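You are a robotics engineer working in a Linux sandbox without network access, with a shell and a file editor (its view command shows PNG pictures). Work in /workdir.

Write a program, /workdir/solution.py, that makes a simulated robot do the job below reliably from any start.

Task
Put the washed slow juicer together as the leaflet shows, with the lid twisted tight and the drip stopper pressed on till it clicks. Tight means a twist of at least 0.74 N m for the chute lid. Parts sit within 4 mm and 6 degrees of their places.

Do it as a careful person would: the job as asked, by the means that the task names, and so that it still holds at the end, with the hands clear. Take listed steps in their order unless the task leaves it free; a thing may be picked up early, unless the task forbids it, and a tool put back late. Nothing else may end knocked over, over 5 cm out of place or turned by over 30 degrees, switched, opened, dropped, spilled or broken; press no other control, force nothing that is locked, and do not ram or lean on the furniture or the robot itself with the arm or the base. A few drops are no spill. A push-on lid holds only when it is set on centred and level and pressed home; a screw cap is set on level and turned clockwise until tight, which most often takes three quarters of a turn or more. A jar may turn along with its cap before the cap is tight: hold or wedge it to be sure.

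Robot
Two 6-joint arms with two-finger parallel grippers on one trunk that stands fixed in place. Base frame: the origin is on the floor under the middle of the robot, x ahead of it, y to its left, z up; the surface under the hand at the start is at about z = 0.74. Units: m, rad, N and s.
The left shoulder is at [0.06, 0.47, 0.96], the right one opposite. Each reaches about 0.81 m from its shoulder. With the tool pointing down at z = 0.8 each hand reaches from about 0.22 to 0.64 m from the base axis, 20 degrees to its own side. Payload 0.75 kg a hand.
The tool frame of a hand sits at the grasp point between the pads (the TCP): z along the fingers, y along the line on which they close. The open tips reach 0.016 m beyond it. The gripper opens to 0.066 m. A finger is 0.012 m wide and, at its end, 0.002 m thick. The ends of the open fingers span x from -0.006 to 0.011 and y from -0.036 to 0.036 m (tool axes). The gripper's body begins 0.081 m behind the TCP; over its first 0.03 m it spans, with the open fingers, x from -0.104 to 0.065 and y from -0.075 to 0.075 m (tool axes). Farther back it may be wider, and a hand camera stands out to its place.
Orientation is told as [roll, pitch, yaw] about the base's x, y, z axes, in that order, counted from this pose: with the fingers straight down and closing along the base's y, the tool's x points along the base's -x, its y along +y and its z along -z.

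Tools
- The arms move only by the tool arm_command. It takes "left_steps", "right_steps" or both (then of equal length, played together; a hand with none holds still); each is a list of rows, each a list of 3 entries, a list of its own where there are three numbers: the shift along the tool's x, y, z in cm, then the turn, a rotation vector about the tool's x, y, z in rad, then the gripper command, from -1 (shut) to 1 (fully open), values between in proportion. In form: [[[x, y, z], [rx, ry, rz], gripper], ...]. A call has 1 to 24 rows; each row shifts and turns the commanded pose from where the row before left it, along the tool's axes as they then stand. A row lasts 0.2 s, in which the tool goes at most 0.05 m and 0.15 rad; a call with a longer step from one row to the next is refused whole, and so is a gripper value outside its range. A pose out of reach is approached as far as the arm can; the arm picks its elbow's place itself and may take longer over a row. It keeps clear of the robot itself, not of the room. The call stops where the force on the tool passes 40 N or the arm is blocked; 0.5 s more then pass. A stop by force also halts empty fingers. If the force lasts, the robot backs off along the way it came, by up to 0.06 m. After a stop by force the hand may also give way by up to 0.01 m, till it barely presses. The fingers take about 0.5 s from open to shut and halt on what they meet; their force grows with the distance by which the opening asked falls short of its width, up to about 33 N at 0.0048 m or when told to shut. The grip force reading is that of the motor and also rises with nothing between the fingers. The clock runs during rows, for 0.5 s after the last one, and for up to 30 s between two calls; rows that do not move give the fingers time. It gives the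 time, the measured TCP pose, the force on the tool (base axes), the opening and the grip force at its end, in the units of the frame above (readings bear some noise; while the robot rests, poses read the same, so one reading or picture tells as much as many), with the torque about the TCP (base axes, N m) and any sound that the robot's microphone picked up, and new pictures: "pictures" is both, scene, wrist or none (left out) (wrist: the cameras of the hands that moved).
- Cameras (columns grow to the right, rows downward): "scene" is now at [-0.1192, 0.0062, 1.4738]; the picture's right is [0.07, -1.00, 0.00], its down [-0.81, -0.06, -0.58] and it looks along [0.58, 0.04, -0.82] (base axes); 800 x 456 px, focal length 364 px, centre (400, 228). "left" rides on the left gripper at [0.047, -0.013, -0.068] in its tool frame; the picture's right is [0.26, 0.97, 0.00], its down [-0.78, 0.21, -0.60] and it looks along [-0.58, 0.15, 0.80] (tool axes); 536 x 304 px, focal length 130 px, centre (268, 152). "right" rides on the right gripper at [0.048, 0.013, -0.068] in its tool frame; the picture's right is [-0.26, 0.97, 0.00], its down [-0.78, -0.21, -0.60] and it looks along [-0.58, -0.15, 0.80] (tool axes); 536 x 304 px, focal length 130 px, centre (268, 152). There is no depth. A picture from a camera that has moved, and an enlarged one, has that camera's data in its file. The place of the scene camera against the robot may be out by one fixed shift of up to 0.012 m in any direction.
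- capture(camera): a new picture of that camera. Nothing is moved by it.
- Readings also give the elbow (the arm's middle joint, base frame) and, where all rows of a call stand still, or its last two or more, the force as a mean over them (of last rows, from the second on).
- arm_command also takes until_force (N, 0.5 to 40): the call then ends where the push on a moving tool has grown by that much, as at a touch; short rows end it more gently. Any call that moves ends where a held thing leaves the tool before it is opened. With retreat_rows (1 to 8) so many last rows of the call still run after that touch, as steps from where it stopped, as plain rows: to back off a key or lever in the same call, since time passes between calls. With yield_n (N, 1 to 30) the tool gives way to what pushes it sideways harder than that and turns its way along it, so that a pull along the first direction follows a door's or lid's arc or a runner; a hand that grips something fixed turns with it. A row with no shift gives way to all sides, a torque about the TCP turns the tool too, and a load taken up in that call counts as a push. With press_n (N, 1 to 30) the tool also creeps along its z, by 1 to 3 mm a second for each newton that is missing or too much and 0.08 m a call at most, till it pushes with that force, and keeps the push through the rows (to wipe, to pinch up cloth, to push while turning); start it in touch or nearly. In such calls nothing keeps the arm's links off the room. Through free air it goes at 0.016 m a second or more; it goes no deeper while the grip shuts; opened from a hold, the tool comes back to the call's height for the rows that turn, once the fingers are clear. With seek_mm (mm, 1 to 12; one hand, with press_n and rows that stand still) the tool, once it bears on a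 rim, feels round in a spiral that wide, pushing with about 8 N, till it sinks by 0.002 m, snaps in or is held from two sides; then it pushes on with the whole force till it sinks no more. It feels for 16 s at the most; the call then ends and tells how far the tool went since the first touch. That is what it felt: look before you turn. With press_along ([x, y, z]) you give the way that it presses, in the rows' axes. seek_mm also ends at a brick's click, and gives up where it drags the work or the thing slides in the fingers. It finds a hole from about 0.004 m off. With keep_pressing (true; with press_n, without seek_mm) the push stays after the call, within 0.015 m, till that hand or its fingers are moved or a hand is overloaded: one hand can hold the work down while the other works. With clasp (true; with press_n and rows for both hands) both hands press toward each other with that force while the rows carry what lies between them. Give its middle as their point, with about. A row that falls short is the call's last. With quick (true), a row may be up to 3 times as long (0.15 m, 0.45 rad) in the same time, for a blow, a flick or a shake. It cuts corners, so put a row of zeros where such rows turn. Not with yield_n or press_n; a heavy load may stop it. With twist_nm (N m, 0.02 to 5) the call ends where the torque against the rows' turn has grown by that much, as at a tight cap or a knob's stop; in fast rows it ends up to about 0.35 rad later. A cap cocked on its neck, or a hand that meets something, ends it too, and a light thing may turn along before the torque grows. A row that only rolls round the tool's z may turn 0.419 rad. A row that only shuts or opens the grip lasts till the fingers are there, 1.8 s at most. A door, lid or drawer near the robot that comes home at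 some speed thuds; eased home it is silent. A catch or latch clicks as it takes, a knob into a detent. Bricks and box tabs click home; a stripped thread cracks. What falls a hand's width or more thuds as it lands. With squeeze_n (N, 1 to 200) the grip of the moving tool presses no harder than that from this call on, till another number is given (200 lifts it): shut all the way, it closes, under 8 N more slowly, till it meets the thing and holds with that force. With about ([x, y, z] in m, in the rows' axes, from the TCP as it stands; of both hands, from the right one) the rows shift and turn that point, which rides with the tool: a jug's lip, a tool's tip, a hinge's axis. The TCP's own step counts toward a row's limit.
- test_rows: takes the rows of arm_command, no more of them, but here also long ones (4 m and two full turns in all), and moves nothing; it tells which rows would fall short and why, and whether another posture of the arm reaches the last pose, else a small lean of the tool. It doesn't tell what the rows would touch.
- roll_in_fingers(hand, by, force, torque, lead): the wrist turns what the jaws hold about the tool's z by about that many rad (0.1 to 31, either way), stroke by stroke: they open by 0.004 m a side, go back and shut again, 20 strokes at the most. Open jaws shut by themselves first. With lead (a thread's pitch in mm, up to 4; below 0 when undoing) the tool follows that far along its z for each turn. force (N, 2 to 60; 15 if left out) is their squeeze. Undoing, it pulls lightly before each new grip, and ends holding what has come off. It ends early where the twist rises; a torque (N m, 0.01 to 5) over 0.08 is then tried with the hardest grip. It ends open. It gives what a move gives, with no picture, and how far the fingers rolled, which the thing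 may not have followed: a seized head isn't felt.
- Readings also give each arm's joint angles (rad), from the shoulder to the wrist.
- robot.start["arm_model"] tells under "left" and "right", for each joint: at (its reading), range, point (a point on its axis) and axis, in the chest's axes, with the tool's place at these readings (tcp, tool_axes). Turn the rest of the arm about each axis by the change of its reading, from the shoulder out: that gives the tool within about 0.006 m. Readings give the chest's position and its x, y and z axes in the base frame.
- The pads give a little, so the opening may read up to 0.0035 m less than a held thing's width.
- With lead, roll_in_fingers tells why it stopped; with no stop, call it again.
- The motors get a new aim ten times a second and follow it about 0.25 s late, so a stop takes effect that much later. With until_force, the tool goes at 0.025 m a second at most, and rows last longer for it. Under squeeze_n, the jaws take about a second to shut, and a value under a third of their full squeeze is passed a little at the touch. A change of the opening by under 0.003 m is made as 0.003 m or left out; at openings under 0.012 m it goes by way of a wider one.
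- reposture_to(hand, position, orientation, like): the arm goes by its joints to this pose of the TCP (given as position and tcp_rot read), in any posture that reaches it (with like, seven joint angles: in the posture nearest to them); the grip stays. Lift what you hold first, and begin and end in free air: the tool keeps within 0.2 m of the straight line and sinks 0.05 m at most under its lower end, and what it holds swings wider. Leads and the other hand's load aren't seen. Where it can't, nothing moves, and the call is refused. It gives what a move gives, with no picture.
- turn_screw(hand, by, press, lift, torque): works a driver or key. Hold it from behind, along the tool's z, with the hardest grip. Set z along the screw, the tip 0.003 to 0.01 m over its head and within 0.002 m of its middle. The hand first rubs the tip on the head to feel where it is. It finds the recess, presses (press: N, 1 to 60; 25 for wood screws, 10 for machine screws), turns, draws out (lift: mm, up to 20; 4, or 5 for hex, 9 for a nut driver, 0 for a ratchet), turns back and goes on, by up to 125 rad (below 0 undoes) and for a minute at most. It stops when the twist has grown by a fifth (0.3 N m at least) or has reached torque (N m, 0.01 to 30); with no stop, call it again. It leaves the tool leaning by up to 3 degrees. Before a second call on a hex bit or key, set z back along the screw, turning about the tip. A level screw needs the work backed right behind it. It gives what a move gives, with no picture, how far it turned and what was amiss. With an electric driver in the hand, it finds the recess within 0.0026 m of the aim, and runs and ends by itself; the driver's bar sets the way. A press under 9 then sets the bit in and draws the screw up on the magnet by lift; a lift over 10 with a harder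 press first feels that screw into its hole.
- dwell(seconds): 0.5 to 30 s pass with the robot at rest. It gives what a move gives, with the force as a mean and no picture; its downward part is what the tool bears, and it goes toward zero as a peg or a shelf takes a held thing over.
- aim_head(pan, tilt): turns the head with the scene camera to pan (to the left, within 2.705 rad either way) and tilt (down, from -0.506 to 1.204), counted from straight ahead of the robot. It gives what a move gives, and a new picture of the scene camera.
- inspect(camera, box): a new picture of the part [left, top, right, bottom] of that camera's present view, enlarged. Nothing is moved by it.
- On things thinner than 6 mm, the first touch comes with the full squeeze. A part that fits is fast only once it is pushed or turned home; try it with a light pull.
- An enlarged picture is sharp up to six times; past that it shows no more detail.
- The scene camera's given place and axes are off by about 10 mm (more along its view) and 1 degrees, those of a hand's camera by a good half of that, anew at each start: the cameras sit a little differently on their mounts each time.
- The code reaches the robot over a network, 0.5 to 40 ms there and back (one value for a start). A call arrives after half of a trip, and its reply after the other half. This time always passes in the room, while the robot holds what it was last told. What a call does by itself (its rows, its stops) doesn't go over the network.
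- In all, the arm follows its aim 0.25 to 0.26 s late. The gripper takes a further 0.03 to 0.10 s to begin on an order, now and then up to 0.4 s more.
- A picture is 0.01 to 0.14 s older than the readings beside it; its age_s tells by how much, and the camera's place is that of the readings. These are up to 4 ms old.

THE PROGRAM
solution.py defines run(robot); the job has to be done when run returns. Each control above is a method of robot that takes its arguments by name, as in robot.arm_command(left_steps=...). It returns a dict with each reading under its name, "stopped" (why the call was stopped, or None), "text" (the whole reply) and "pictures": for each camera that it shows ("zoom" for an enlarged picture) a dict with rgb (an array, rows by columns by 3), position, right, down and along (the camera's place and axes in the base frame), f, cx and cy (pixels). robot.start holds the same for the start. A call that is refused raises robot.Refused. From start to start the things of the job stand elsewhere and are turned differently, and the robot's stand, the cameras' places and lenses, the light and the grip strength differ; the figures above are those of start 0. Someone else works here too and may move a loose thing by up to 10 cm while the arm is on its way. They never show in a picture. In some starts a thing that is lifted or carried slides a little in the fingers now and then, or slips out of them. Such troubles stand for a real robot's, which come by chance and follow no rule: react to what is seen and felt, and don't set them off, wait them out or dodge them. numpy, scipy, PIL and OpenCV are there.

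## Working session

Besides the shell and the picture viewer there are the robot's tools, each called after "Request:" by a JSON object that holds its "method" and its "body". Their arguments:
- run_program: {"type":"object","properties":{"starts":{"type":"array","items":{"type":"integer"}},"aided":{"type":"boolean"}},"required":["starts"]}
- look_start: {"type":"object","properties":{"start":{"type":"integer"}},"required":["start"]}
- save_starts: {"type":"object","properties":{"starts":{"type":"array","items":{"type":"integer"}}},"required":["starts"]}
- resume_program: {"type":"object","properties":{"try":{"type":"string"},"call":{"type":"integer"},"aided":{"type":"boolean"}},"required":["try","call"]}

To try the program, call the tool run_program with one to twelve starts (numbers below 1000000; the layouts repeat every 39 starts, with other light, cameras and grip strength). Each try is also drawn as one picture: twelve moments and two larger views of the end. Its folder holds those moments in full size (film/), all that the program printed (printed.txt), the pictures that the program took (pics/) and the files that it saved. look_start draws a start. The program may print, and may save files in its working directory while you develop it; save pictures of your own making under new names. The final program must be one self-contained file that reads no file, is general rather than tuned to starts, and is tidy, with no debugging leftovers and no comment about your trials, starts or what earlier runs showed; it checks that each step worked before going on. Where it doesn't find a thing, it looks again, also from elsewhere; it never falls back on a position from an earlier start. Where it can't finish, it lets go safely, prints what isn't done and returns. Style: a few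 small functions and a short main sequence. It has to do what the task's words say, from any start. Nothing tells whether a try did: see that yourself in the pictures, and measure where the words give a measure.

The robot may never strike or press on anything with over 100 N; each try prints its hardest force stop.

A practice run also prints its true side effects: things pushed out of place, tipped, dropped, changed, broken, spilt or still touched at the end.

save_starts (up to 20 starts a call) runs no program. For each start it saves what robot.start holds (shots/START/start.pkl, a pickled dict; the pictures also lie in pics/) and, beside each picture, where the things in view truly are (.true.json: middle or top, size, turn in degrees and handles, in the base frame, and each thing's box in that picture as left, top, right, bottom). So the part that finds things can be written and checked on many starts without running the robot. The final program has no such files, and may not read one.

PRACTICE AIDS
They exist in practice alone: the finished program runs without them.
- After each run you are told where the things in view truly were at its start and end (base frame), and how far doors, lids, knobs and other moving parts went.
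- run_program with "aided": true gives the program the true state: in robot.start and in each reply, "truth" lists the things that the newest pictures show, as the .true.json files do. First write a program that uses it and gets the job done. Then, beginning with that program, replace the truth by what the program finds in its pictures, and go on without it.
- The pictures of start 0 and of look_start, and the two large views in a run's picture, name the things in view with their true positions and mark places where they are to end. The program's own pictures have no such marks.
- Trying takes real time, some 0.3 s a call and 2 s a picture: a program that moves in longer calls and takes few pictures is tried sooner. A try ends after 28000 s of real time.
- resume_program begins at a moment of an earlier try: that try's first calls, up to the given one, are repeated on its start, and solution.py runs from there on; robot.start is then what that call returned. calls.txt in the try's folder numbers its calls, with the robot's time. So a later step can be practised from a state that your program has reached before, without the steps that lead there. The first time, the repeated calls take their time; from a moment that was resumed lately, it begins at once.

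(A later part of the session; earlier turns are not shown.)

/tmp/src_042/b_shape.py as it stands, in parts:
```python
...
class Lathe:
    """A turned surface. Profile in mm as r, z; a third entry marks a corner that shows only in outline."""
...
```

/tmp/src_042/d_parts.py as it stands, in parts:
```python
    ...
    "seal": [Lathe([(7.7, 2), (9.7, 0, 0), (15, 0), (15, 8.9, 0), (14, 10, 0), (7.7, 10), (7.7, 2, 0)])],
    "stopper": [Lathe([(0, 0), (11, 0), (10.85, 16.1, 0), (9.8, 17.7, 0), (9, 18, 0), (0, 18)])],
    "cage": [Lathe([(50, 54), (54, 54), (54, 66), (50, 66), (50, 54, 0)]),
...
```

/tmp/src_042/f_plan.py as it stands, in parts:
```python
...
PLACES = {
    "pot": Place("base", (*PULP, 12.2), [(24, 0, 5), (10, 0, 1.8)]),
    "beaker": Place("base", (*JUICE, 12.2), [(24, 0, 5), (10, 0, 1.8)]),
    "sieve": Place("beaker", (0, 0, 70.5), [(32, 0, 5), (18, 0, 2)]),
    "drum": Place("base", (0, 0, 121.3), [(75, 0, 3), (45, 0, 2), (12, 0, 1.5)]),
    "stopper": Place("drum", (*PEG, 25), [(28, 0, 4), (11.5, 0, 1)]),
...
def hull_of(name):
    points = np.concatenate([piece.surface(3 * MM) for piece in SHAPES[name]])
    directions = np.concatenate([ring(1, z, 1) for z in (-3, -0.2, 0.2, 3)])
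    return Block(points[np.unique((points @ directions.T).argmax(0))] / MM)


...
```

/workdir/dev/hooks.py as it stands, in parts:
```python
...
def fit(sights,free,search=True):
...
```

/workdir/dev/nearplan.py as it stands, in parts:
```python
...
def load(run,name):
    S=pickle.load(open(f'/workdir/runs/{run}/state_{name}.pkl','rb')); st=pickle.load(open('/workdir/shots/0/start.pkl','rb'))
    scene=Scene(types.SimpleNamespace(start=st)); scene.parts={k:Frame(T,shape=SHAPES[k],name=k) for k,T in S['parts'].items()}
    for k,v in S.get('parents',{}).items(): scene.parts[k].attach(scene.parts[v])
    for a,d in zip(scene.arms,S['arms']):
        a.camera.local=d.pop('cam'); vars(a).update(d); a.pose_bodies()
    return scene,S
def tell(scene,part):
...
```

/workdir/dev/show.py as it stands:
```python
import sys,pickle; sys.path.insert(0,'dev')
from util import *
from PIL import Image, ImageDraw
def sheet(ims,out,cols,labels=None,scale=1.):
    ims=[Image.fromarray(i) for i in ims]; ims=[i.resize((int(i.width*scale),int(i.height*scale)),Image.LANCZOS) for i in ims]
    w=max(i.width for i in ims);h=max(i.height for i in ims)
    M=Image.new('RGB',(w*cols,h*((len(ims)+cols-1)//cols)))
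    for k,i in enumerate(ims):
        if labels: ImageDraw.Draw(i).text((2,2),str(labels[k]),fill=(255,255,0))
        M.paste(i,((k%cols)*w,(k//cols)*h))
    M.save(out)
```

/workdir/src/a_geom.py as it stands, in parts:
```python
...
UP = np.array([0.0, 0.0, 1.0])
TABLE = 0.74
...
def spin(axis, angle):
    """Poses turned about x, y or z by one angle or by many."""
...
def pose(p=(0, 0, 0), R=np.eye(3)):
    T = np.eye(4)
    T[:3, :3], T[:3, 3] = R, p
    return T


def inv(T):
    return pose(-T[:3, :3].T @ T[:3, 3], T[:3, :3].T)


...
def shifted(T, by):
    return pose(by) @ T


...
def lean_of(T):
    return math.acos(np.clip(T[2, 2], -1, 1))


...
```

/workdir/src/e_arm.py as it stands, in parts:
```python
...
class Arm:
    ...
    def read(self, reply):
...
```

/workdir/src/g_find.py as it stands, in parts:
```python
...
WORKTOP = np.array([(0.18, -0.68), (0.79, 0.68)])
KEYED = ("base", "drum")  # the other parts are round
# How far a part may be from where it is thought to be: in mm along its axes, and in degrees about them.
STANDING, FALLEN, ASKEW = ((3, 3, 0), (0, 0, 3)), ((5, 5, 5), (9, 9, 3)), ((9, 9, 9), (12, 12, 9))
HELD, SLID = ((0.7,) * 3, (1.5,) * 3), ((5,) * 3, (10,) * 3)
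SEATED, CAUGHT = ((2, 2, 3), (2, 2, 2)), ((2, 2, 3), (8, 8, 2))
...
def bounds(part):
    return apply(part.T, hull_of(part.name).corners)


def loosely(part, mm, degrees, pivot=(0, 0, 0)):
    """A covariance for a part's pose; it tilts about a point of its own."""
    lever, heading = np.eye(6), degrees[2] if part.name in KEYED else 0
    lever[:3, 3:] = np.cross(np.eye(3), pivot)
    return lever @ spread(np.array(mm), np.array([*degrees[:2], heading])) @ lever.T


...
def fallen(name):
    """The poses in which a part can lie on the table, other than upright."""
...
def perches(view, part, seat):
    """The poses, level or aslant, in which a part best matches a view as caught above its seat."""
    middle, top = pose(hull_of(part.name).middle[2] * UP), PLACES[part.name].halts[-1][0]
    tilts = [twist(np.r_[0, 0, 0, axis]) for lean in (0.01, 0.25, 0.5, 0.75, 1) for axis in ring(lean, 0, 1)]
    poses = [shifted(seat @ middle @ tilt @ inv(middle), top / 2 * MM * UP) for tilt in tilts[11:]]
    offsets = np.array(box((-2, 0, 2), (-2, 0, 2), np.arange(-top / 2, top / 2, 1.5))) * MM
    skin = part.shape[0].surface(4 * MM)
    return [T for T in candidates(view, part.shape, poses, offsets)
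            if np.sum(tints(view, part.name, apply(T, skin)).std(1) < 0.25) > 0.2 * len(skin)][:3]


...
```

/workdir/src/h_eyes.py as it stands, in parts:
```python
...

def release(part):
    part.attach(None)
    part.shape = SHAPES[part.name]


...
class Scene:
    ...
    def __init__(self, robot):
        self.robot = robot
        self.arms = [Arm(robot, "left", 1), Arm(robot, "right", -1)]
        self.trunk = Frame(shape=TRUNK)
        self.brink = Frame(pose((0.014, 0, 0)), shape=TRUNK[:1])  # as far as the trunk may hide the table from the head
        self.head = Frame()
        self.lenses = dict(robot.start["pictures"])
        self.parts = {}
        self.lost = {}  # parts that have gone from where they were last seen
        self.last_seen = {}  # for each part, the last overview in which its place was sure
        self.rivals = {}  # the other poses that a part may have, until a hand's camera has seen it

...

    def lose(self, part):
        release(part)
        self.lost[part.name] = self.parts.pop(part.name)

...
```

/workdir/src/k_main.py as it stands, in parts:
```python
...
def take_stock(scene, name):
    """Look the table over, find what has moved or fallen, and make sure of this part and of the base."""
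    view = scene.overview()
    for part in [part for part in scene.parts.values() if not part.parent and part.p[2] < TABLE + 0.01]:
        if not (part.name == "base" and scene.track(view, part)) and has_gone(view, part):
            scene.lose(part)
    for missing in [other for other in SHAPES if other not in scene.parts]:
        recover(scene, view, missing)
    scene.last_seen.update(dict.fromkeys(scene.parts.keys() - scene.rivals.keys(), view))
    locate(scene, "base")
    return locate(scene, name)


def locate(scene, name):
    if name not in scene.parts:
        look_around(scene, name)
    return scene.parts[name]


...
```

View /workdir/view/a.jpg

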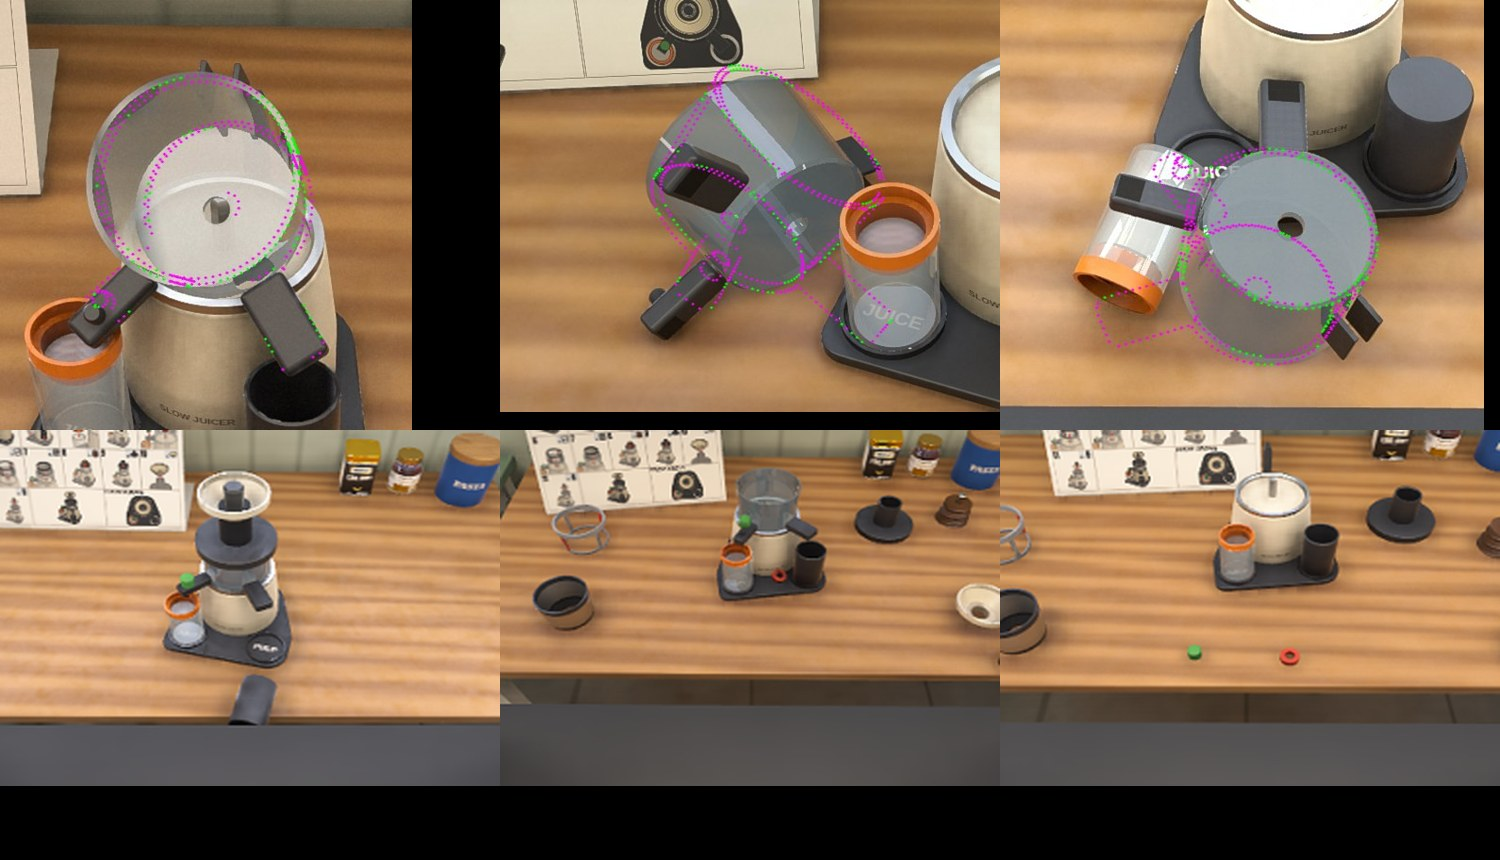

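```bash
cd /workdir; sed -n '/DROP pot/,/DONE pot/p' runs/044_start66/log.txt | grep -v "glide\|travel\|trim\|base [0-9]\|fit [0-9.]* base:[0-9.]* |\|clear_hands" | cut -c1-250 | head -42; echo; sed -n '/DROP stopper/,/not to be found/p' runs/044_start61/log.txt | grep -v "glide\|travel\|trim\|base [0-9]\|fit \|clear_hands\|per view" | cut -c1-200 | awk 'NR<32 || NR>60' | head -60
```

```text
52 65s DROP pot row 4 of 11 pot 418.9 -261.7 z36.4 t1.0 y8
52 65s TROUBLE in set_down Stopped the held thing left the tool
53 67s - lose pot 0.0s
62 76s - trace pot ['0.42 pot 340.7 -388.4 z27.7 t87.0 y41', '0.38 pot 340.7 -387.7 z32.5 t93.7 y-139', '0.57 pot 325.2 -390.9 z82.5 t142.4 y1'] | true 355 -388 z-4..63 t90 y-69 13.7s
63 76s   fit 0.70 pot:0.70 | pot [ 10.5 -10.6   9.2  19.    2.1   0. ] 0.1s
63 76s       pot 362.2 -401.8 z17.7 t89.3 y23 | true 355 -388 z-4..63 t90 y-69
63 76s   fit 0.44 pot:0.44 | pot [-11.5  17.6  -8.2  -0.5  21.1   0. ] 0.1s
63 76s       pot 361.0 -394.0 z44.5 t114.9 y-139 | true 355 -388 z-4..63 t90 y-69
63 76s   fit 0.52 pot:0.52 | pot [-0.7  0.3 -0.7 -0.4 -0.5  0. ] 0.1s
63 76s       pot 325.4 -391.5 z83.6 t141.8 y1 | true 355 -388 z-4..63 t90 y-69
63 76s - choose pot 362.2 -401.8 z17.7 t89.3 y23 0.7s
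64 76s   fit 0.80 pot:0.80 | pot [-8.1  7.1 -2.1  1.   1.2 -0. ] 0.1s
64 76s       pot 357.8 -396.7 z25.9 t90.5 y22 | true 355 -388 z-4..63 t90 y-69
64 76s - confirm True pot 357.8 -396.7 z25.9 t90.5 y22 0.3s
64 76s - find stopper None | true 221 285 z0..18 t0 y-124 0.4s
64 76s - find auger None | true 408 -560 z0..76 t0 y-87 0.8s
64 76s PLAN pot right lean 64 flip 0 pinch 0 cost 5.6 drop 0 1.8s
64 76s - plan_part  1.9s
67 99s   fit 0.86 push:0.87 hopp:0.80 pot:0.78 f:1.00 f:1.00 | hand [ 0.1 -0.9 -0.7 -0.2  0.1 -0.1] pot [-2.8  2.1 -1.1 -0.2 -0.1  0. ] 0.3s
67 99s      per view [['pot 74 0.74'], ['pot 174 0.79']]
67 99s       pot 356.1 -395.0 z28.7 t90.4 y22 | true 355 -388 z-4..63 t90 y-69
69 99s   fit 0.86 push:0.87 hopp:0.75 pot:0.79 f:1.00 f:1.00 | hand [-0.3 -0.1 -0.  -0.   0.  -0. ] pot [-0.1  0.1  0.   0.   0.   0. ] 0.3s
69 99s      per view [['pot 73 0.74'], ['pot 174 0.80']]
69 99s       pot 356.0 -394.9 z28.9 t90.4 y22 | true 355 -388 z-4..63 t90 y-69
72 102s   fit 0.88 push:0.88 hopp:0.96 pot:0.80 f:0.86 f:1.00 | hand [ 0.1 -0.1  0.3 -0.   0.1 -0. ] pot [-0.  -3.4 -0.   0.1  0.  -0. ] 0.4s
72 102s      per view [['pot 94 0.77'], ['pot 176 0.81']]
72 102s       pot 357.3 -398.2 z28.9 t90.4 y22 | true 357 -391 z-7..65 t90 y-69
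75 104s   fit 0.90 push:0.88 hopp:0.98 pot:0.83 siev:0.99 f:0.82 f:1.00 | hand [ 0.2  0.3  0.  -0.1  0.1 -0. ] pot [-0. -0.  0. -0. -0.  0.] 0.4s
75 104s      per view [['pot 90 0.83'], ['pot 169 0.83']]
75 104s       pot 357.3 -398.2 z28.9 t90.4 y22 | true 357 -391 z-7..65 t90 y-69
78 107s - grasp w55.1 g33.2 0.0s
81 109s   fit 0.79 push:0.75 hopp:0.86 siev:0.91 pot:0.81 f:0.54 f:0.80 | hand [-0.2 -0.  -2.   0.   0.1 -0.3] pot [ 0.5  0.3  0.4  0.4 -0.7  0. ] 0.4s
81 109s      per view [['pot 84 0.85'], ['pot 164 0.80']]
81 109s       pot 359.3 -397.9 z69.8 t89.7 y22 | true 359 -391 z33..107 t91 y-68
81 109s   fit 0.80 push:0.88 hopp:0.92 siev:0.40 pot:0.74 f:0.49 f:0.95 | hand [-0.8 -0.4 -1.5  0.1 -0.6 -1.1] pot [ 0.8  0.1  0.1  0.1 -1.3  0. ] 0.4s
81 109s      per view [['pot 84 0.80'], ['pot 163 0.71']]
81 109s       pot 359.5 -398.6 z68.1 t88.4 y23 | true 359 -391 z33..107 t91 y-68
81 109s - pick_up  4.6s
85 117s   fit 0.81 base:0.88 pot:0.67 beak:0.91 f:0.89 f:0.95 | hand [ 0.5 -0.   0.6 -0.1 -0.1  0.1] pot [-0.4 -0.4 -0.5 -0.6 -0.   0. ] 0.4s
85 117s      per view [['pot 62 0.79'], ['pot 258 0.64']]
85 117s       pot 400.7 -182.3 z32.8 t0.6 y81 | true 397 -175 z33..119 t179 y7
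85 117s - line_up pot (24, 0, 5) misfit [ 2.4 20.6  0.6] 0.9s

232 303s DROP stopper row 6 of 15 stopper 528.8 49.4 z196.5 t3.5 y-55
232 303s TROUBLE in set_down Stopped the held thing left the tool
233 305s - lose stopper 0.0s
242 315s       drum 596.9 -38.5 z121.2 t0.2 y-82 | true 589 -26 z120..200 t0 y-82
243 315s       stopper 526.3 18.8 z146.1 t0.2 y-82 | true 506 110 z0..18 t180 y-112
245 315s       stopper 523.9 17.1 z151.3 t45.6 y-83 | true 506 110 z0..18 t180 y-112
246 315s       stopper 526.4 16.9 z150.3 t43.5 y-82 | true 506 110 z0..18 t180 y-112
247 315s       stopper 524.8 16.1 z147.7 t29.1 y-82 | true 506 110 z0..18 t180 y-112
247 315s - trace stopper ['1.00 stopper 515.6 98.1 z0.0 t0.0 y0'] | true 506 110 z0..18 t180 y-112 0.5s
248 315s       stopper 515.9 98.4 z0.0 t0.0 y0 | true 506 110 z0..18 t180 y-112
248 315s       stopper 516.4 98.4 z-0.6 t4.7 y0 | true 506 110 z0..18 t180 y-112
248 315s - choose stopper 515.9 98.4 z0.0 t0.0 y0 0.3s
249 315s       stopper 515.9 98.4 z0.0 t0.0 y0 | true 506 110 z0..18 t180 y-112
249 315s - confirm True stopper 515.9 98.4 z0.0 t0.0 y0 0.2s
249 315s PLAN stopper left lean 28 flip 0 pinch 0 cost 3.1 drop 0 0.8s
249 315s - plan_part  0.8s
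252 325s       stopper 515.1 97.7 z0.2 t0.0 y-0 | true 506 110 z0..18 t180 y-112
252 325s       stopper 515.6 98.4 z0.1 t0.0 y0 | true 506 110 z0..18 t180 y-112
254 325s       stopper 515.2 97.9 z0.3 t0.0 y-0 | true 506 110 z0..18 t180 y-112
254 325s       stopper 515.3 97.8 z0.4 t0.0 y-0 | true 506 110 z0..18 t180 y-112
258 334s - grasp w20.4 g5.9 0.0s
261 336s       stopper 517.9 97.5 z34.1 t2.5 y-0 | true 507 111 z34..53 t179 y-111
261 336s       stopper 518.8 97.6 z34.8 t2.8 y-1 | true 507 111 z34..53 t179 y-111
261 336s - pick_up  6.2s
264 340s       stopper 525.3 15.1 z172.1 t0.3 y13 | true 514 28 z172..191 t178 y-98
264 340s       stopper 524.9 15.4 z172.1 t0.2 y13 | true 514 28 z172..191 t178 y-98
267 344s       stopper 526.9 13.6 z157.9 t0.2 y14 | true 515 27 z158..177 t178 y-98
267 344s       stopper 526.9 13.6 z157.9 t0.2 y14 | true 515 27 z158..177 t178 y-98
279 354s       stopper 527.9 13.0 z151.0 t1.1 y14 | true 516 27 z151..171 t177 y-99
279 354s       stopper 527.8 12.9 z150.9 t1.1 y14 | true 516 27 z151..171 t177 y-99
282 358s       stopper 526.0 15.2 z155.2 t0.6 y14 | true 514 29 z155..175 t176 y-99
375 452s PLAN stopper left lean 28 flip 0 pinch 0 cost 3.8 drop 0 1.3s
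375 452s - plan_part  1.3s
378 459s       stopper 303.3 160.6 z0.7 t0.4 y62 | true 293 171 z0..18 t180 y-53
380 459s       stopper 303.4 160.6 z0.7 t0.4 y62 | true 293 171 z0..18 t180 y-53
386 468s - grasp w20.0 g6.2 0.0s
389 469s       stopper 305.1 161.5 z41.2 t0.9 y62 | true 293 171 z42..60 t180 y-53
389 469s - pick_up  2.3s
392 473s       stopper 526.5 17.0 z168.3 t0.5 y14 | true 515 30 z167..187 t177 y-108
392 473s       stopper 526.1 16.8 z168.3 t0.4 y14 | true 515 30 z167..187 t177 y-108
395 477s       stopper 525.4 15.1 z157.3 t0.4 y14 | true 514 28 z157..177 t177 y-108
395 477s       stopper 525.0 14.1 z157.3 t0.2 y14 | true 514 28 z157..177 t177 y-108
401 482s       stopper 526.6 15.3 z155.7 t0.7 y14 | true 515 28 z156..175 t177 y-107
401 482s       stopper 526.6 15.3 z155.7 t0.7 y14 | true 515 28 z156..175 t177 y-107
411 491s       stopper 527.1 14.3 z151.0 t0.9 y14 | true 516 28 z151..170 t176 y-107
411 491s       stopper 527.0 14.1 z151.0 t0.9 y14 | true 516 28 z151..170 t176 y-107
414 494s       stopper 524.8 16.8 z155.3 t0.5 y14 | true 513 30 z155..175 t177 y-108
414 494s       stopper 524.8 16.6 z155.4 t0.5 y14 | true 513 30 z155..175 t177 y-108
420 500s       stopper 524.2 16.3 z154.8 t0.4 y13 | true 513 30 z155..174 t177 y-108
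420 500s       stopper 524.2 16.2 z154.8 t0.4 y13 | true 513 30 z155..174 t177 y-108
426 506s       stopper 524.6 17.3 z155.5 t0.5 y14 | true 514 31 z156..175 t177 y-108
426 506s       stopper 525.3 17.7 z155.5 t0.6 y14 | true 514 31 z156..175 t177 y-108
432 511s       stopper 525.3 16.4 z156.8 t0.7 y13 | true 514 29 z157..176 t177 y-108
432 511s       stopper 525.5 16.6 z156.8 t0.7 y13 | true 514 29 z157..176 t177 y-108
444 522s       stopper 525.5 15.3 z150.1 t2.2 y14 | true 514 29 z149..170 t174 y-109
444 522s       stopper 525.5 15.2 z150.1 t2.2 y14 | true 514 29 z149..170 t174 y-109
447 526s       stopper 527.2 17.1 z155.5 t0.2 y14 | true 516 31 z155..175 t176 y-108
447 526s       stopper 527.1 17.1 z155.5 t0.2 y14 | true 516 31 z155..175 t176 y-108
453 532s       stopper 527.6 16.4 z156.2 t0.8 y14 | true 517 30 z156..176 t176 y-109
453 532s       stopper 527.6 16.5 z156.2 t0.8 y14 | true 517 30 z156..176 t176 y-109
```

```bash
cd /workdir; export OMP_NUM_THREADS=1 OPENBLAS_NUM_THREADS=1; cat dev/lib.py | head -12; cat > dev/upside.py <<'EOF'
from nearplan import *
for name in sys.argv[1:]:
    scene,S=load('044_start61',name if name in('pot','beaker','sieve','drum','stopper','seal') else 'seal'); part=scene.parts[name]
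    rest=[T for T in fallen(name) if lean_of(T)>3]
    if not rest: continue
    out=[]
    for x,y in ((.5,.11),(.3,.17),(.33,-.28)):
        part.local=shifted(rest[0],(x,y,TABLE)); out.append(tell(scene,part))
    print(name,out,flush=True)
EOF
cd dev; (timeout 170 python3 upside.py stopper pot seal > /tmp/u1.txt 2>&1 &); timeout 170 python3 upside.py sieve hopper basket > /tmp/u2.txt 2>&1; cat /tmp/u1.txt /tmp/u2.txt
```

```text
import sys,pickle,glob,os,time; sys.path.insert(0,'/workdir/dev')
from show import sheet
import util
for _f in sorted(glob.glob('/workdir/src/*.py')): exec(compile(open(_f).read(),_f,'exec'))
np.set_printoptions(precision=2,suppress=True,linewidth=170)
def camT(P):
    R=np.c_[P['right'],P['down'],P['along']]; u,_,v=np.linalg.svd(R); return pose(P['position'],u@v)
def overlay(view,bodies,k=1,crop=True,pad=25,step=5):
    im=cv2.resize(view.rgb,None,fx=k,fy=k,interpolation=cv2.INTER_CUBIC); U=[]
    for b in bodies:
        p,t=view.outline(b,bodies,step)
        if not len(p): continue
stopper ['stop>table-l140f0 stop>seat-l52f0 (8s)', 'stop>table-r140f0 stop>seat-r52f0 (5s)', 'stop>table-r140f0 stop>seat-r52f0 (5s)']
pot ['pot>table-l140f0 pot>seat-r64f1 (6s)', 'pot>table-r130f1 pot>seat-r70f0 (3s)', 'pot>table-r140f0 pot>seat-r70f0 (5s)']
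seal ['NONE(3s)', 'NONE(4s)', 'NONE(3s)']
sieve ['seal>table-l38f0 drum>table-l11f0 stop>table-l28f0 NONE(21s)', 'seal>table-l38f0 NONE(11s)', 'NONE(5s)']
hopper ['seal>table-l38f0 NONE(6s)', 'seal>table-l38f0 NONE(5s)', 'NONE(2s)']
basket ['seal>table-l38f0 NONE(10s)', 'seal>table-l38f0 NONE(10s)', 'NONE(5s)']
```

```bash
cd /workdir; export OMP_NUM_THREADS=1 OPENBLAS_NUM_THREADS=1; cat dev/picsof.py; sed -n 26,42p src/d_parts.py; python3 - <<'EOF'
def sub(f,a,b):
    s=open(f).read(); assert s.count(a)==1,(f,a,s.count(a)); open(f,'w').write(s.replace(a,b))
G='src/g_find.py'; H='src/h_eyes.py'; K='src/k_main.py'
sub(G,"""    middle, top = pose(hull_of(part.name).middle[2] * UP), PLACES[part.name].halts[-1][0]
""","""    middle, halts = pose(hull_of(part.name).middle[2] * UP), PLACES[part.name].halts
    top = halts[-1][0] or halts[0][0]
""")
sub('src/d_parts.py','"stopper": [Lathe([(0, 0), (11, 0),','"stopper": [Lathe([(0, 0), (5.6, 0), (11, 0),')
sub(G,"""KEYED = ("base", "drum")  # the other parts are round
""","""KEYED = ("base", "drum")  # the other parts are round
TWO_ENDED = ("pot", "beaker", "stopper")  # these look much the same upside down
""")
sub(H,"""    def lose(self, part):
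""","""    def tell_ends(self, part):
        \"\"\"Take a part to be the other way up, if that fits a close picture clearly better.\"\"\"
        view, middle, guess = self.view(None, bounds(part)), pose(hull_of(part.name).middle[2] * UP), part.local
        fits = []
        for angle, margin in ((0, 0.06), (np.pi, 0)):
            part.local = guess @ middle @ spin(X, angle) @ inv(middle)
            fits.append((fit([(view, [part])], {part: loosely(part, *SEATED)})[1] + margin, part.local))
        part.local = guess if fits[0][0] > fits[1][0] else fits[1][1]

    def lose(self, part):
""")
sub(H,"""        self.rivals = {}""","""        self.strayed = set()  # parts that have been lost at some time
        self.rivals = {}""")
sub(H,"""        release(part)
        self.lost[part.name]""","""        release(part)
        self.strayed.add(part.name)
        self.lost[part.name]""")
sub(K,"""    locate(scene, "base")
    return locate(scene, name)
""","""    locate(scene, "base")
    part = locate(scene, name)
    if name in TWO_ENDED and name in scene.strayed:
        scene.tell_ends(part)
    return part
""")
EOF
sed -n '/^def load/,$p' dev/droptest.py | head -5; grep -n "inspect" runs/044_start61/raw.txt | sed -n 1,4p; ls runs/044_start61/pics | head -20
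```

```text
from lib import *
import json,re
def calls(run):
    "call number -> (kind, args text, readings dict, picture dict)"
    out={};cur=None
    for l in open(f'/workdir/runs/{run}/raw.txt'):
        m=re.match(r'(\d+) (\w+) (\{.*)',l)
        if m: cur=out[int(m.group(1))]=dict(kind=m.group(2),args=m.group(3)); continue
        m=re.match(r' ?([\w ]+): (\[.*\]|[-\d.]+)$',l.strip())
        if m and cur is not None: cur[m.group(1)]=json.loads(m.group(2))
    files=sorted(glob.glob(f'/workdir/runs/{run}/pics/*_zoom.png'),key=lambda f:int(os.path.basename(f).split('_')[0]))
    ins=[n for n in out if out[n]['kind']=='inspect']
    assert len(files)==len(ins),(len(files),len(ins))
    for n,f in zip(ins,files): out[n]['file']=f
    return out
def picture(c):
    P=json.load(open(c['file'][:-3]+'json')); P['rgb']=cv2.imread(c['file'])[...,::-1].copy(); return P
def reading(C,n,hand):
    while hand+'_position' not in C[n]: n-=1
    r=C[n]; return pose(r[hand+'_position'],Rotation.from_euler('xyz',r[hand+'_tcp_rot']).as_matrix())@DOWN, r[hand+'_grip_width'], r[hand+'_grip_force']
class Squashed:
    def __init__(self, piece, factors): self.piece, self.factors, self.surface = piece, np.array(factors), piece.surface
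    def edges(self, eye, spacing):
        points, tangents = self.piece.edges(eye / self.factors, spacing)
        return [p * self.factors for p in points], [unit(t * self.factors) for t in tangents]
    def hides(self, eye, points): return self.piece.hides(eye / self.factors, points / self.factors)
    "cage": [Lathe([(50, 54), (54, 54), (54, 66), (50, 66), (50, 54, 0)]),
             Lathe([(45.3, 0), (49, 0), (49, 6), (45.3, 6), (45.3, 0, 0)]),
             Lathe([(47.2, 6, 0), (52, 54, 0)], clear=True, shown=False)],
    "basket": [Lathe([(19.8, 0), (43, 0), (44.2, 9.3), (47.9, 55.6), (48.8, 67.4), (45.4, 67.4), (44.6, 55.6),
                      (41, 9.3), (40.3, 3.5), (19.8, 3.5), (19.8, 0, 0)])],
    "auger": [Lathe([(0, 52), (29.7, 52), (8.9, 52), (8.9, 73.8), (6.9, 76), (0, 76)]),
              Lathe([(0, 0), (30, 0), (36, 10), (28, 49), (0, 49)], clear=True, shown=False)],
    "lid": [Lathe([(22.2, 12, 0), (61.5, 12, 0), (61.5, 0, 0), (64.8, 0), (64.8, 14.8), (25.4, 16), (25.5, 75),
                   (22.2, 75), (22.2, 12, 0)])],
    "hopper": [Lathe([(17.1, 0), (20, 0, 0), (21, 14, 0), (28, 14, 0), (52, 34), (52, 46), (48.8, 46), (48.8, 35.5),
                      (28, 16, 0), (17.1, 15), (17.1, 0, 0)])],
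    "pusher": [Lathe([(0, 0), (14.8, 0), (14.8, 50, 0), (24, 50), (24, 54), (12.9, 54), (14.9, 87.8), (12, 92),
                      (0, 92)])],
}

COLOURS = {  # in the order of the search, large parts first
    "base": (200, 180, 152), "lid": (55, 50, 47), "basket": (82, 70, 53), "hopper": (210, 192, 163),
66:4 inspect {'camera': 'scene', 'box': [0, 114.0, 400.0, 342.0]} 
68:5 inspect {'camera': 'scene', 'box': [400.0, 114.0, 800.0, 342.0]} 
70:6 inspect {'camera': 'scene', 'box': [250.5555721395991, 192.00128483320236, 383.8889054729324, 268.00128483320236]} 
72:7 inspect {'camera': 'scene', 'box': [505.2527855356485, 221.1434814256936, 638.5861188689818, 297.1434814256936]} 
000_left.json
000_left.png
000_right.json
000_right.png
000_scene.json
000_scene.png
004_scene.json
004_scene.png
005_zoom.json
005_zoom.png
006_zoom.json
006_zoom.png
007_zoom.json
007_zoom.png
009_zoom.json
009_zoom.png
010_zoom.json
010_zoom.png
011_zoom.json
011_zoom.png
```

```bash
cd /workdir; ls; wc -l src/*; ls dev; cat dev/build.py
```

```text
dev
pics
runs
shots
solution.py
src
start0
view
   21 src/_head.py
  105 src/a_geom.py
  147 src/b_shape.py
  184 src/c_vision.py
   71 src/d_parts.py
  192 src/e_arm.py
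  239 src/f_plan.py
  158 src/g_find.py
  233 src/h_eyes.py
  233 src/i_work.py
   84 src/j_force.py
  120 src/k_main.py
 1787 total
__pycache__
an1.py
an2.py
an3.py
an4.py
bask.py
bias.py
build.py
cal.py
cal2.py
cal3.py
cal4.py
cal5.py
calf.py
caught.py
dims_auger.pkl
dims_base.pkl
dims_basket.pkl
dims_drum.pkl
dims_lid.pkl
dims_pot.pkl
dims_pusher.pkl
dropset.py
dropshow.py
droptest.py
drumhead.py
drumhead2.py
err.pkl
exp1.py
exp2.py
exp3.py
fake.py
farlid.py
farlid2.py
findtest.py
flip22.py
hooks.py
ledge.py
lib.py
lidstats.py
lieplan.py
look7.py
main_aided.py
main_caught.py
main_collect.py
main_drop.py
main_fric.py
main_lie.py
main_log.py
main_onlid.py
main_probe.py
main_slip.py
main_twist.py
models0.py
mont.py
mounttest.py
mounttest2.py
nearplan.py
o1.txt
o2.txt
picsof.py
planseal.py
plantest.py
probefit.py
probefit2.py
probefit3.py
rec22.py
rect.py
replay.py
sealcol.py
sealgeo.py
sealrel.py
set22.py
sheet.py
show.py
squash.py
squash2.py
squash3.py
stats.py
stiff.py
stiff2.py
surv.py
tracktest.py
upside.py
util.py
way4.py
import sys,glob
# build.py [main-file [resume-state [parts,...]]]
a=sys.argv[1:]
s='\n\n'.join(open(f).read().rstrip('\n')+'\n' for f in sorted(glob.glob('/workdir/src/*.py')))
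if a:
    s+='\n\n'+open('/workdir/dev/hooks.py').read()+'\nRESUME=%r\nTODO=%r\n'%(a[1] if len(a)>1 and a[1]!='-' else None,a[2].split(',') if len(a)>2 else None)+open('/workdir/dev/%s.py'%a[0]).read()
open('/workdir/solution.py','w').write(s); compile(s,'s','exec')
```

```bash
cd /workdir; cat src/g_find.py
```

```text
# ---------------------------------------------------------------- finding parts

WORKTOP = np.array([(0.18, -0.68), (0.79, 0.68)])
KEYED = ("base", "drum")  # the other parts are round
TWO_ENDED = ("pot", "beaker", "stopper")  # these look much the same upside down
# How far a part may be from where it is thought to be: in mm along its axes, and in degrees about them.
STANDING, FALLEN, ASKEW = ((3, 3, 0), (0, 0, 3)), ((5, 5, 5), (9, 9, 3)), ((9, 9, 9), (12, 12, 9))
HELD, SLID = ((0.7,) * 3, (1.5,) * 3), ((5,) * 3, (10,) * 3)
SEATED, CAUGHT = ((2, 2, 3), (2, 2, 2)), ((2, 2, 3), (8, 8, 2))


def shows(shares, part):
    """Whether enough of a part's edges were found. Those of clear parts are faint."""
    return shares[part] > (0.42 if part.name in ("beaker", "drum") else 0.55)


def stands(part):
    return abs(part.p[2] - TABLE) < MM and lean_of(part.T) < DEG


def bounds(part):
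    return apply(part.T, hull_of(part.name).corners)


def loosely(part, mm, degrees, pivot=(0, 0, 0)):
    """A covariance for a part's pose; it tilts about a point of its own."""
    lever, heading = np.eye(6), degrees[2] if part.name in KEYED else 0
    lever[:3, 3:] = np.cross(np.eye(3), pivot)
    return lever @ spread(np.array(mm), np.array([*degrees[:2], heading])) @ lever.T


def grid(low, high, step):
    x, y = (np.linspace(a, b, 2 * math.ceil((b - a) / step) + 1)[1::2] for a, b in zip(low, high))
    return np.array(box(x, y, [0]))


def fallen(name):
    """The poses in which a part can lie on the table, other than upright."""
    profile = np.concatenate([piece.rz for piece in SHAPES[name] if isinstance(piece, Lathe) and not piece.at.any()])
    hull = ConvexHull(np.r_[profile, profile * [-1, 1]])
    for ends, (r, z, height) in zip(hull.points[hull.simplices], hull.equations):
        if r > -1e-6 and z > -0.99 and np.linalg.norm(ends[0] - ends[1]) > 0.3 * np.ptp(profile[:, 1]):
            rest = pose(-height * UP) @ spin(Y, math.acos(-z))
            yield from spin(Z, np.arange(0, 360, 15 if z < 0.99 else 360) * DEG) @ rest


def leaning(name, leans):
    """Poses in which a part touches the table at these leans, to all sides, with its middle over the origin."""
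    hull = hull_of(name)
    for axis in (axis for lean in leans for axis in ring(lean, 0, 0.4)[:None if lean else 1]):
        T = twist(np.r_[0, 0, 0, axis]) @ pose(-hull.middle * UP)
        yield shifted(T, -apply(T, hull.corners)[:, 2].min() * UP)


def tints(view, name, points):
    """How the colours seen at these points differ from a part's own, as logarithms."""
    uv = view.project(points)
    u, v = uv[view.inside(uv)].astype(int).T
    return np.log((view.rgb[v, u] + 5.0) / np.add(COLOURS[name], 5))


def likeness(view, part, within):
    """How well edges and colour bear out that a part is where it is thought to be: 0 to 1."""
    points, tangents = view.outline(part)
    if len(points) < 12:
        return 0
    found = np.sum(view.misses(view.project(points), view.normals(points, tangents))[1] < within)
    whole = len(view.outline(part, alone=True)[0])
    tint = np.median(tints(view, part.name, np.r_[points, apply(part.T, part.shape[0].surface(4 * MM))]), 0)
    return found / (0.6 * len(points) + 0.4 * whole) / (1 + (tint.std() / 0.17) ** 4 + (tint.mean() / 0.7) ** 4)


def has_gone(view, part, least=0.45):
    """Whether the view shows the place of a part, but not the part."""
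    distances = view.meets(part)[0]
    return len(distances) > 15 and np.mean(distances < 2) < least


def candidates(view, shape, poses, offsets):
    """Slide a shape from each pose by each offset. Returns the poses where most of its edges are met, best first."""
    found = []
    for T in poses:
        points, tangents = view.outline(Frame(T, shape=shape), step=9, alone=True)
        if len(points) > 8:
            every = 1 + len(points) // 90
            points, tangents = points[::every], tangents[::every]
            misses = view.misses(view.project(points + offsets[:, None]), view.normals(points, tangents))
            score = agreement(*misses[1:], 4).mean(1)
            found.append((score.max(), shifted(T, offsets[score.argmax()])))
    return [T for _, T in sorted(found, key=lambda entry: -entry[0])]


def perches(view, part, seat):
    """The poses, level or aslant, in which a part best matches a view as caught above its seat."""
    middle, halts = pose(hull_of(part.name).middle[2] * UP), PLACES[part.name].halts
    top = halts[-1][0] or halts[0][0]
    tilts = [twist(np.r_[0, 0, 0, axis]) for lean in (0.01, 0.25, 0.5, 0.75, 1) for axis in ring(lean, 0, 1)]
    poses = [shifted(seat @ middle @ tilt @ inv(middle), top / 2 * MM * UP) for tilt in tilts[11:]]
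    offsets = np.array(box((-2, 0, 2), (-2, 0, 2), np.arange(-top / 2, top / 2, 1.5))) * MM
    skin = part.shape[0].surface(4 * MM)
    return [T for T in candidates(view, part.shape, poses, offsets)
            if np.sum(tints(view, part.name, apply(T, skin)).std(1) < 0.25) > 0.2 * len(skin)][:3]


def clashes(part, others):
    middle = apply(part.T, [hull_of(part.name).middle])
    return any(hull_of(other.name).distance(apply(inv(other.T), middle))[0] < 0 for other in others)


def guesses(view, name, area, down=(), others=(), count=12):
    """Poses of a part that match a view in an area of the table, clear of the others: standing, or down as given."""
    distance = np.linalg.norm(view.camera.p - np.r_[area.mean(0), TABLE])
    tile, keyed, rests = 0.13 * distance, name in KEYED, down or [np.eye(4)]
    poses = [shifted(rest, middle + TABLE * UP) for middle, rest in itertools.product(grid(*area, tile), rests)]
    offsets = grid([-tile / 2] * 2, [tile / 2] * 2, 4 * distance / view.f)
    for T in candidates(view, SHAPES[name][:1] if keyed else SHAPES[name], poses, offsets)[:count]:
        part = Frame(T, shape=SHAPES[name], name=name)
        if clashes(part, others):
            continue
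        if keyed:
            turned = [Frame(P, shape=part.shape, name=name) for P in T @ spin(Z, np.arange(0, 360, 10) * DEG)]
            part = max(turned, key=lambda guess: likeness(view, guess, 5))
        fit([(view, [part])], {part: loosely(part, *(FALLEN if down else STANDING))}, search=False)
        yield part


def search(view, name, area, down=False, others=()):
    """The best of the guesses, and how well it matches."""
    best = (0, None)
    for part in guesses(view, name, area, fallen(name) if down else (), others):
        best = max(best, (likeness(view, part, 2), part), key=lambda entry: entry[0])
        if best[0] > 0.88:
            break
    return best


def explains(view, part):
    """How well a part accounts for a view: its edges are there, and its outline takes in many of the view's."""
    sides = ConvexHull(view.project(bounds(part))).equations
    return likeness(view, part, 2) * np.mean((view.found[:, :2] @ sides[:, :2].T + sides[:, 2]).max(1) < 3)


def trace(news, name):
    """The few poses, standing, fallen or leaning, in which a part best accounts for what has changed in a view."""
    def alike(one, other):
        return stands(one) == stands(other) and one.T[:3, 2] @ other.T[:3, 2] > 0.9

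    finds, best = list(guesses(news, name, WORKTOP, count=6)), []
    if not any(likeness(news, part, 2) > 0.9 for part in finds):
        finds += guesses(news, name, WORKTOP, fallen(name), count=40)
        for part in sorted(finds, key=lambda part: -explains(news, part))[:1]:
            area = bounds(part).mean(0)[:2] + [[-0.02], [0.02]]
            finds += guesses(news, name, area, leaning(name, np.arange(0.25, 3, 0.25)), count=30)
    for part in sorted(finds, key=lambda part: -explains(news, part)):
        rival = all(not alike(part, other) and np.linalg.norm(part.p - other.p) < 0.13 for other in best)
        if rival and likeness(news, part, 2) > 0.3:
            best.append(part)
    return best[:6] + [part for part in best[6:] if stands(part)]
```

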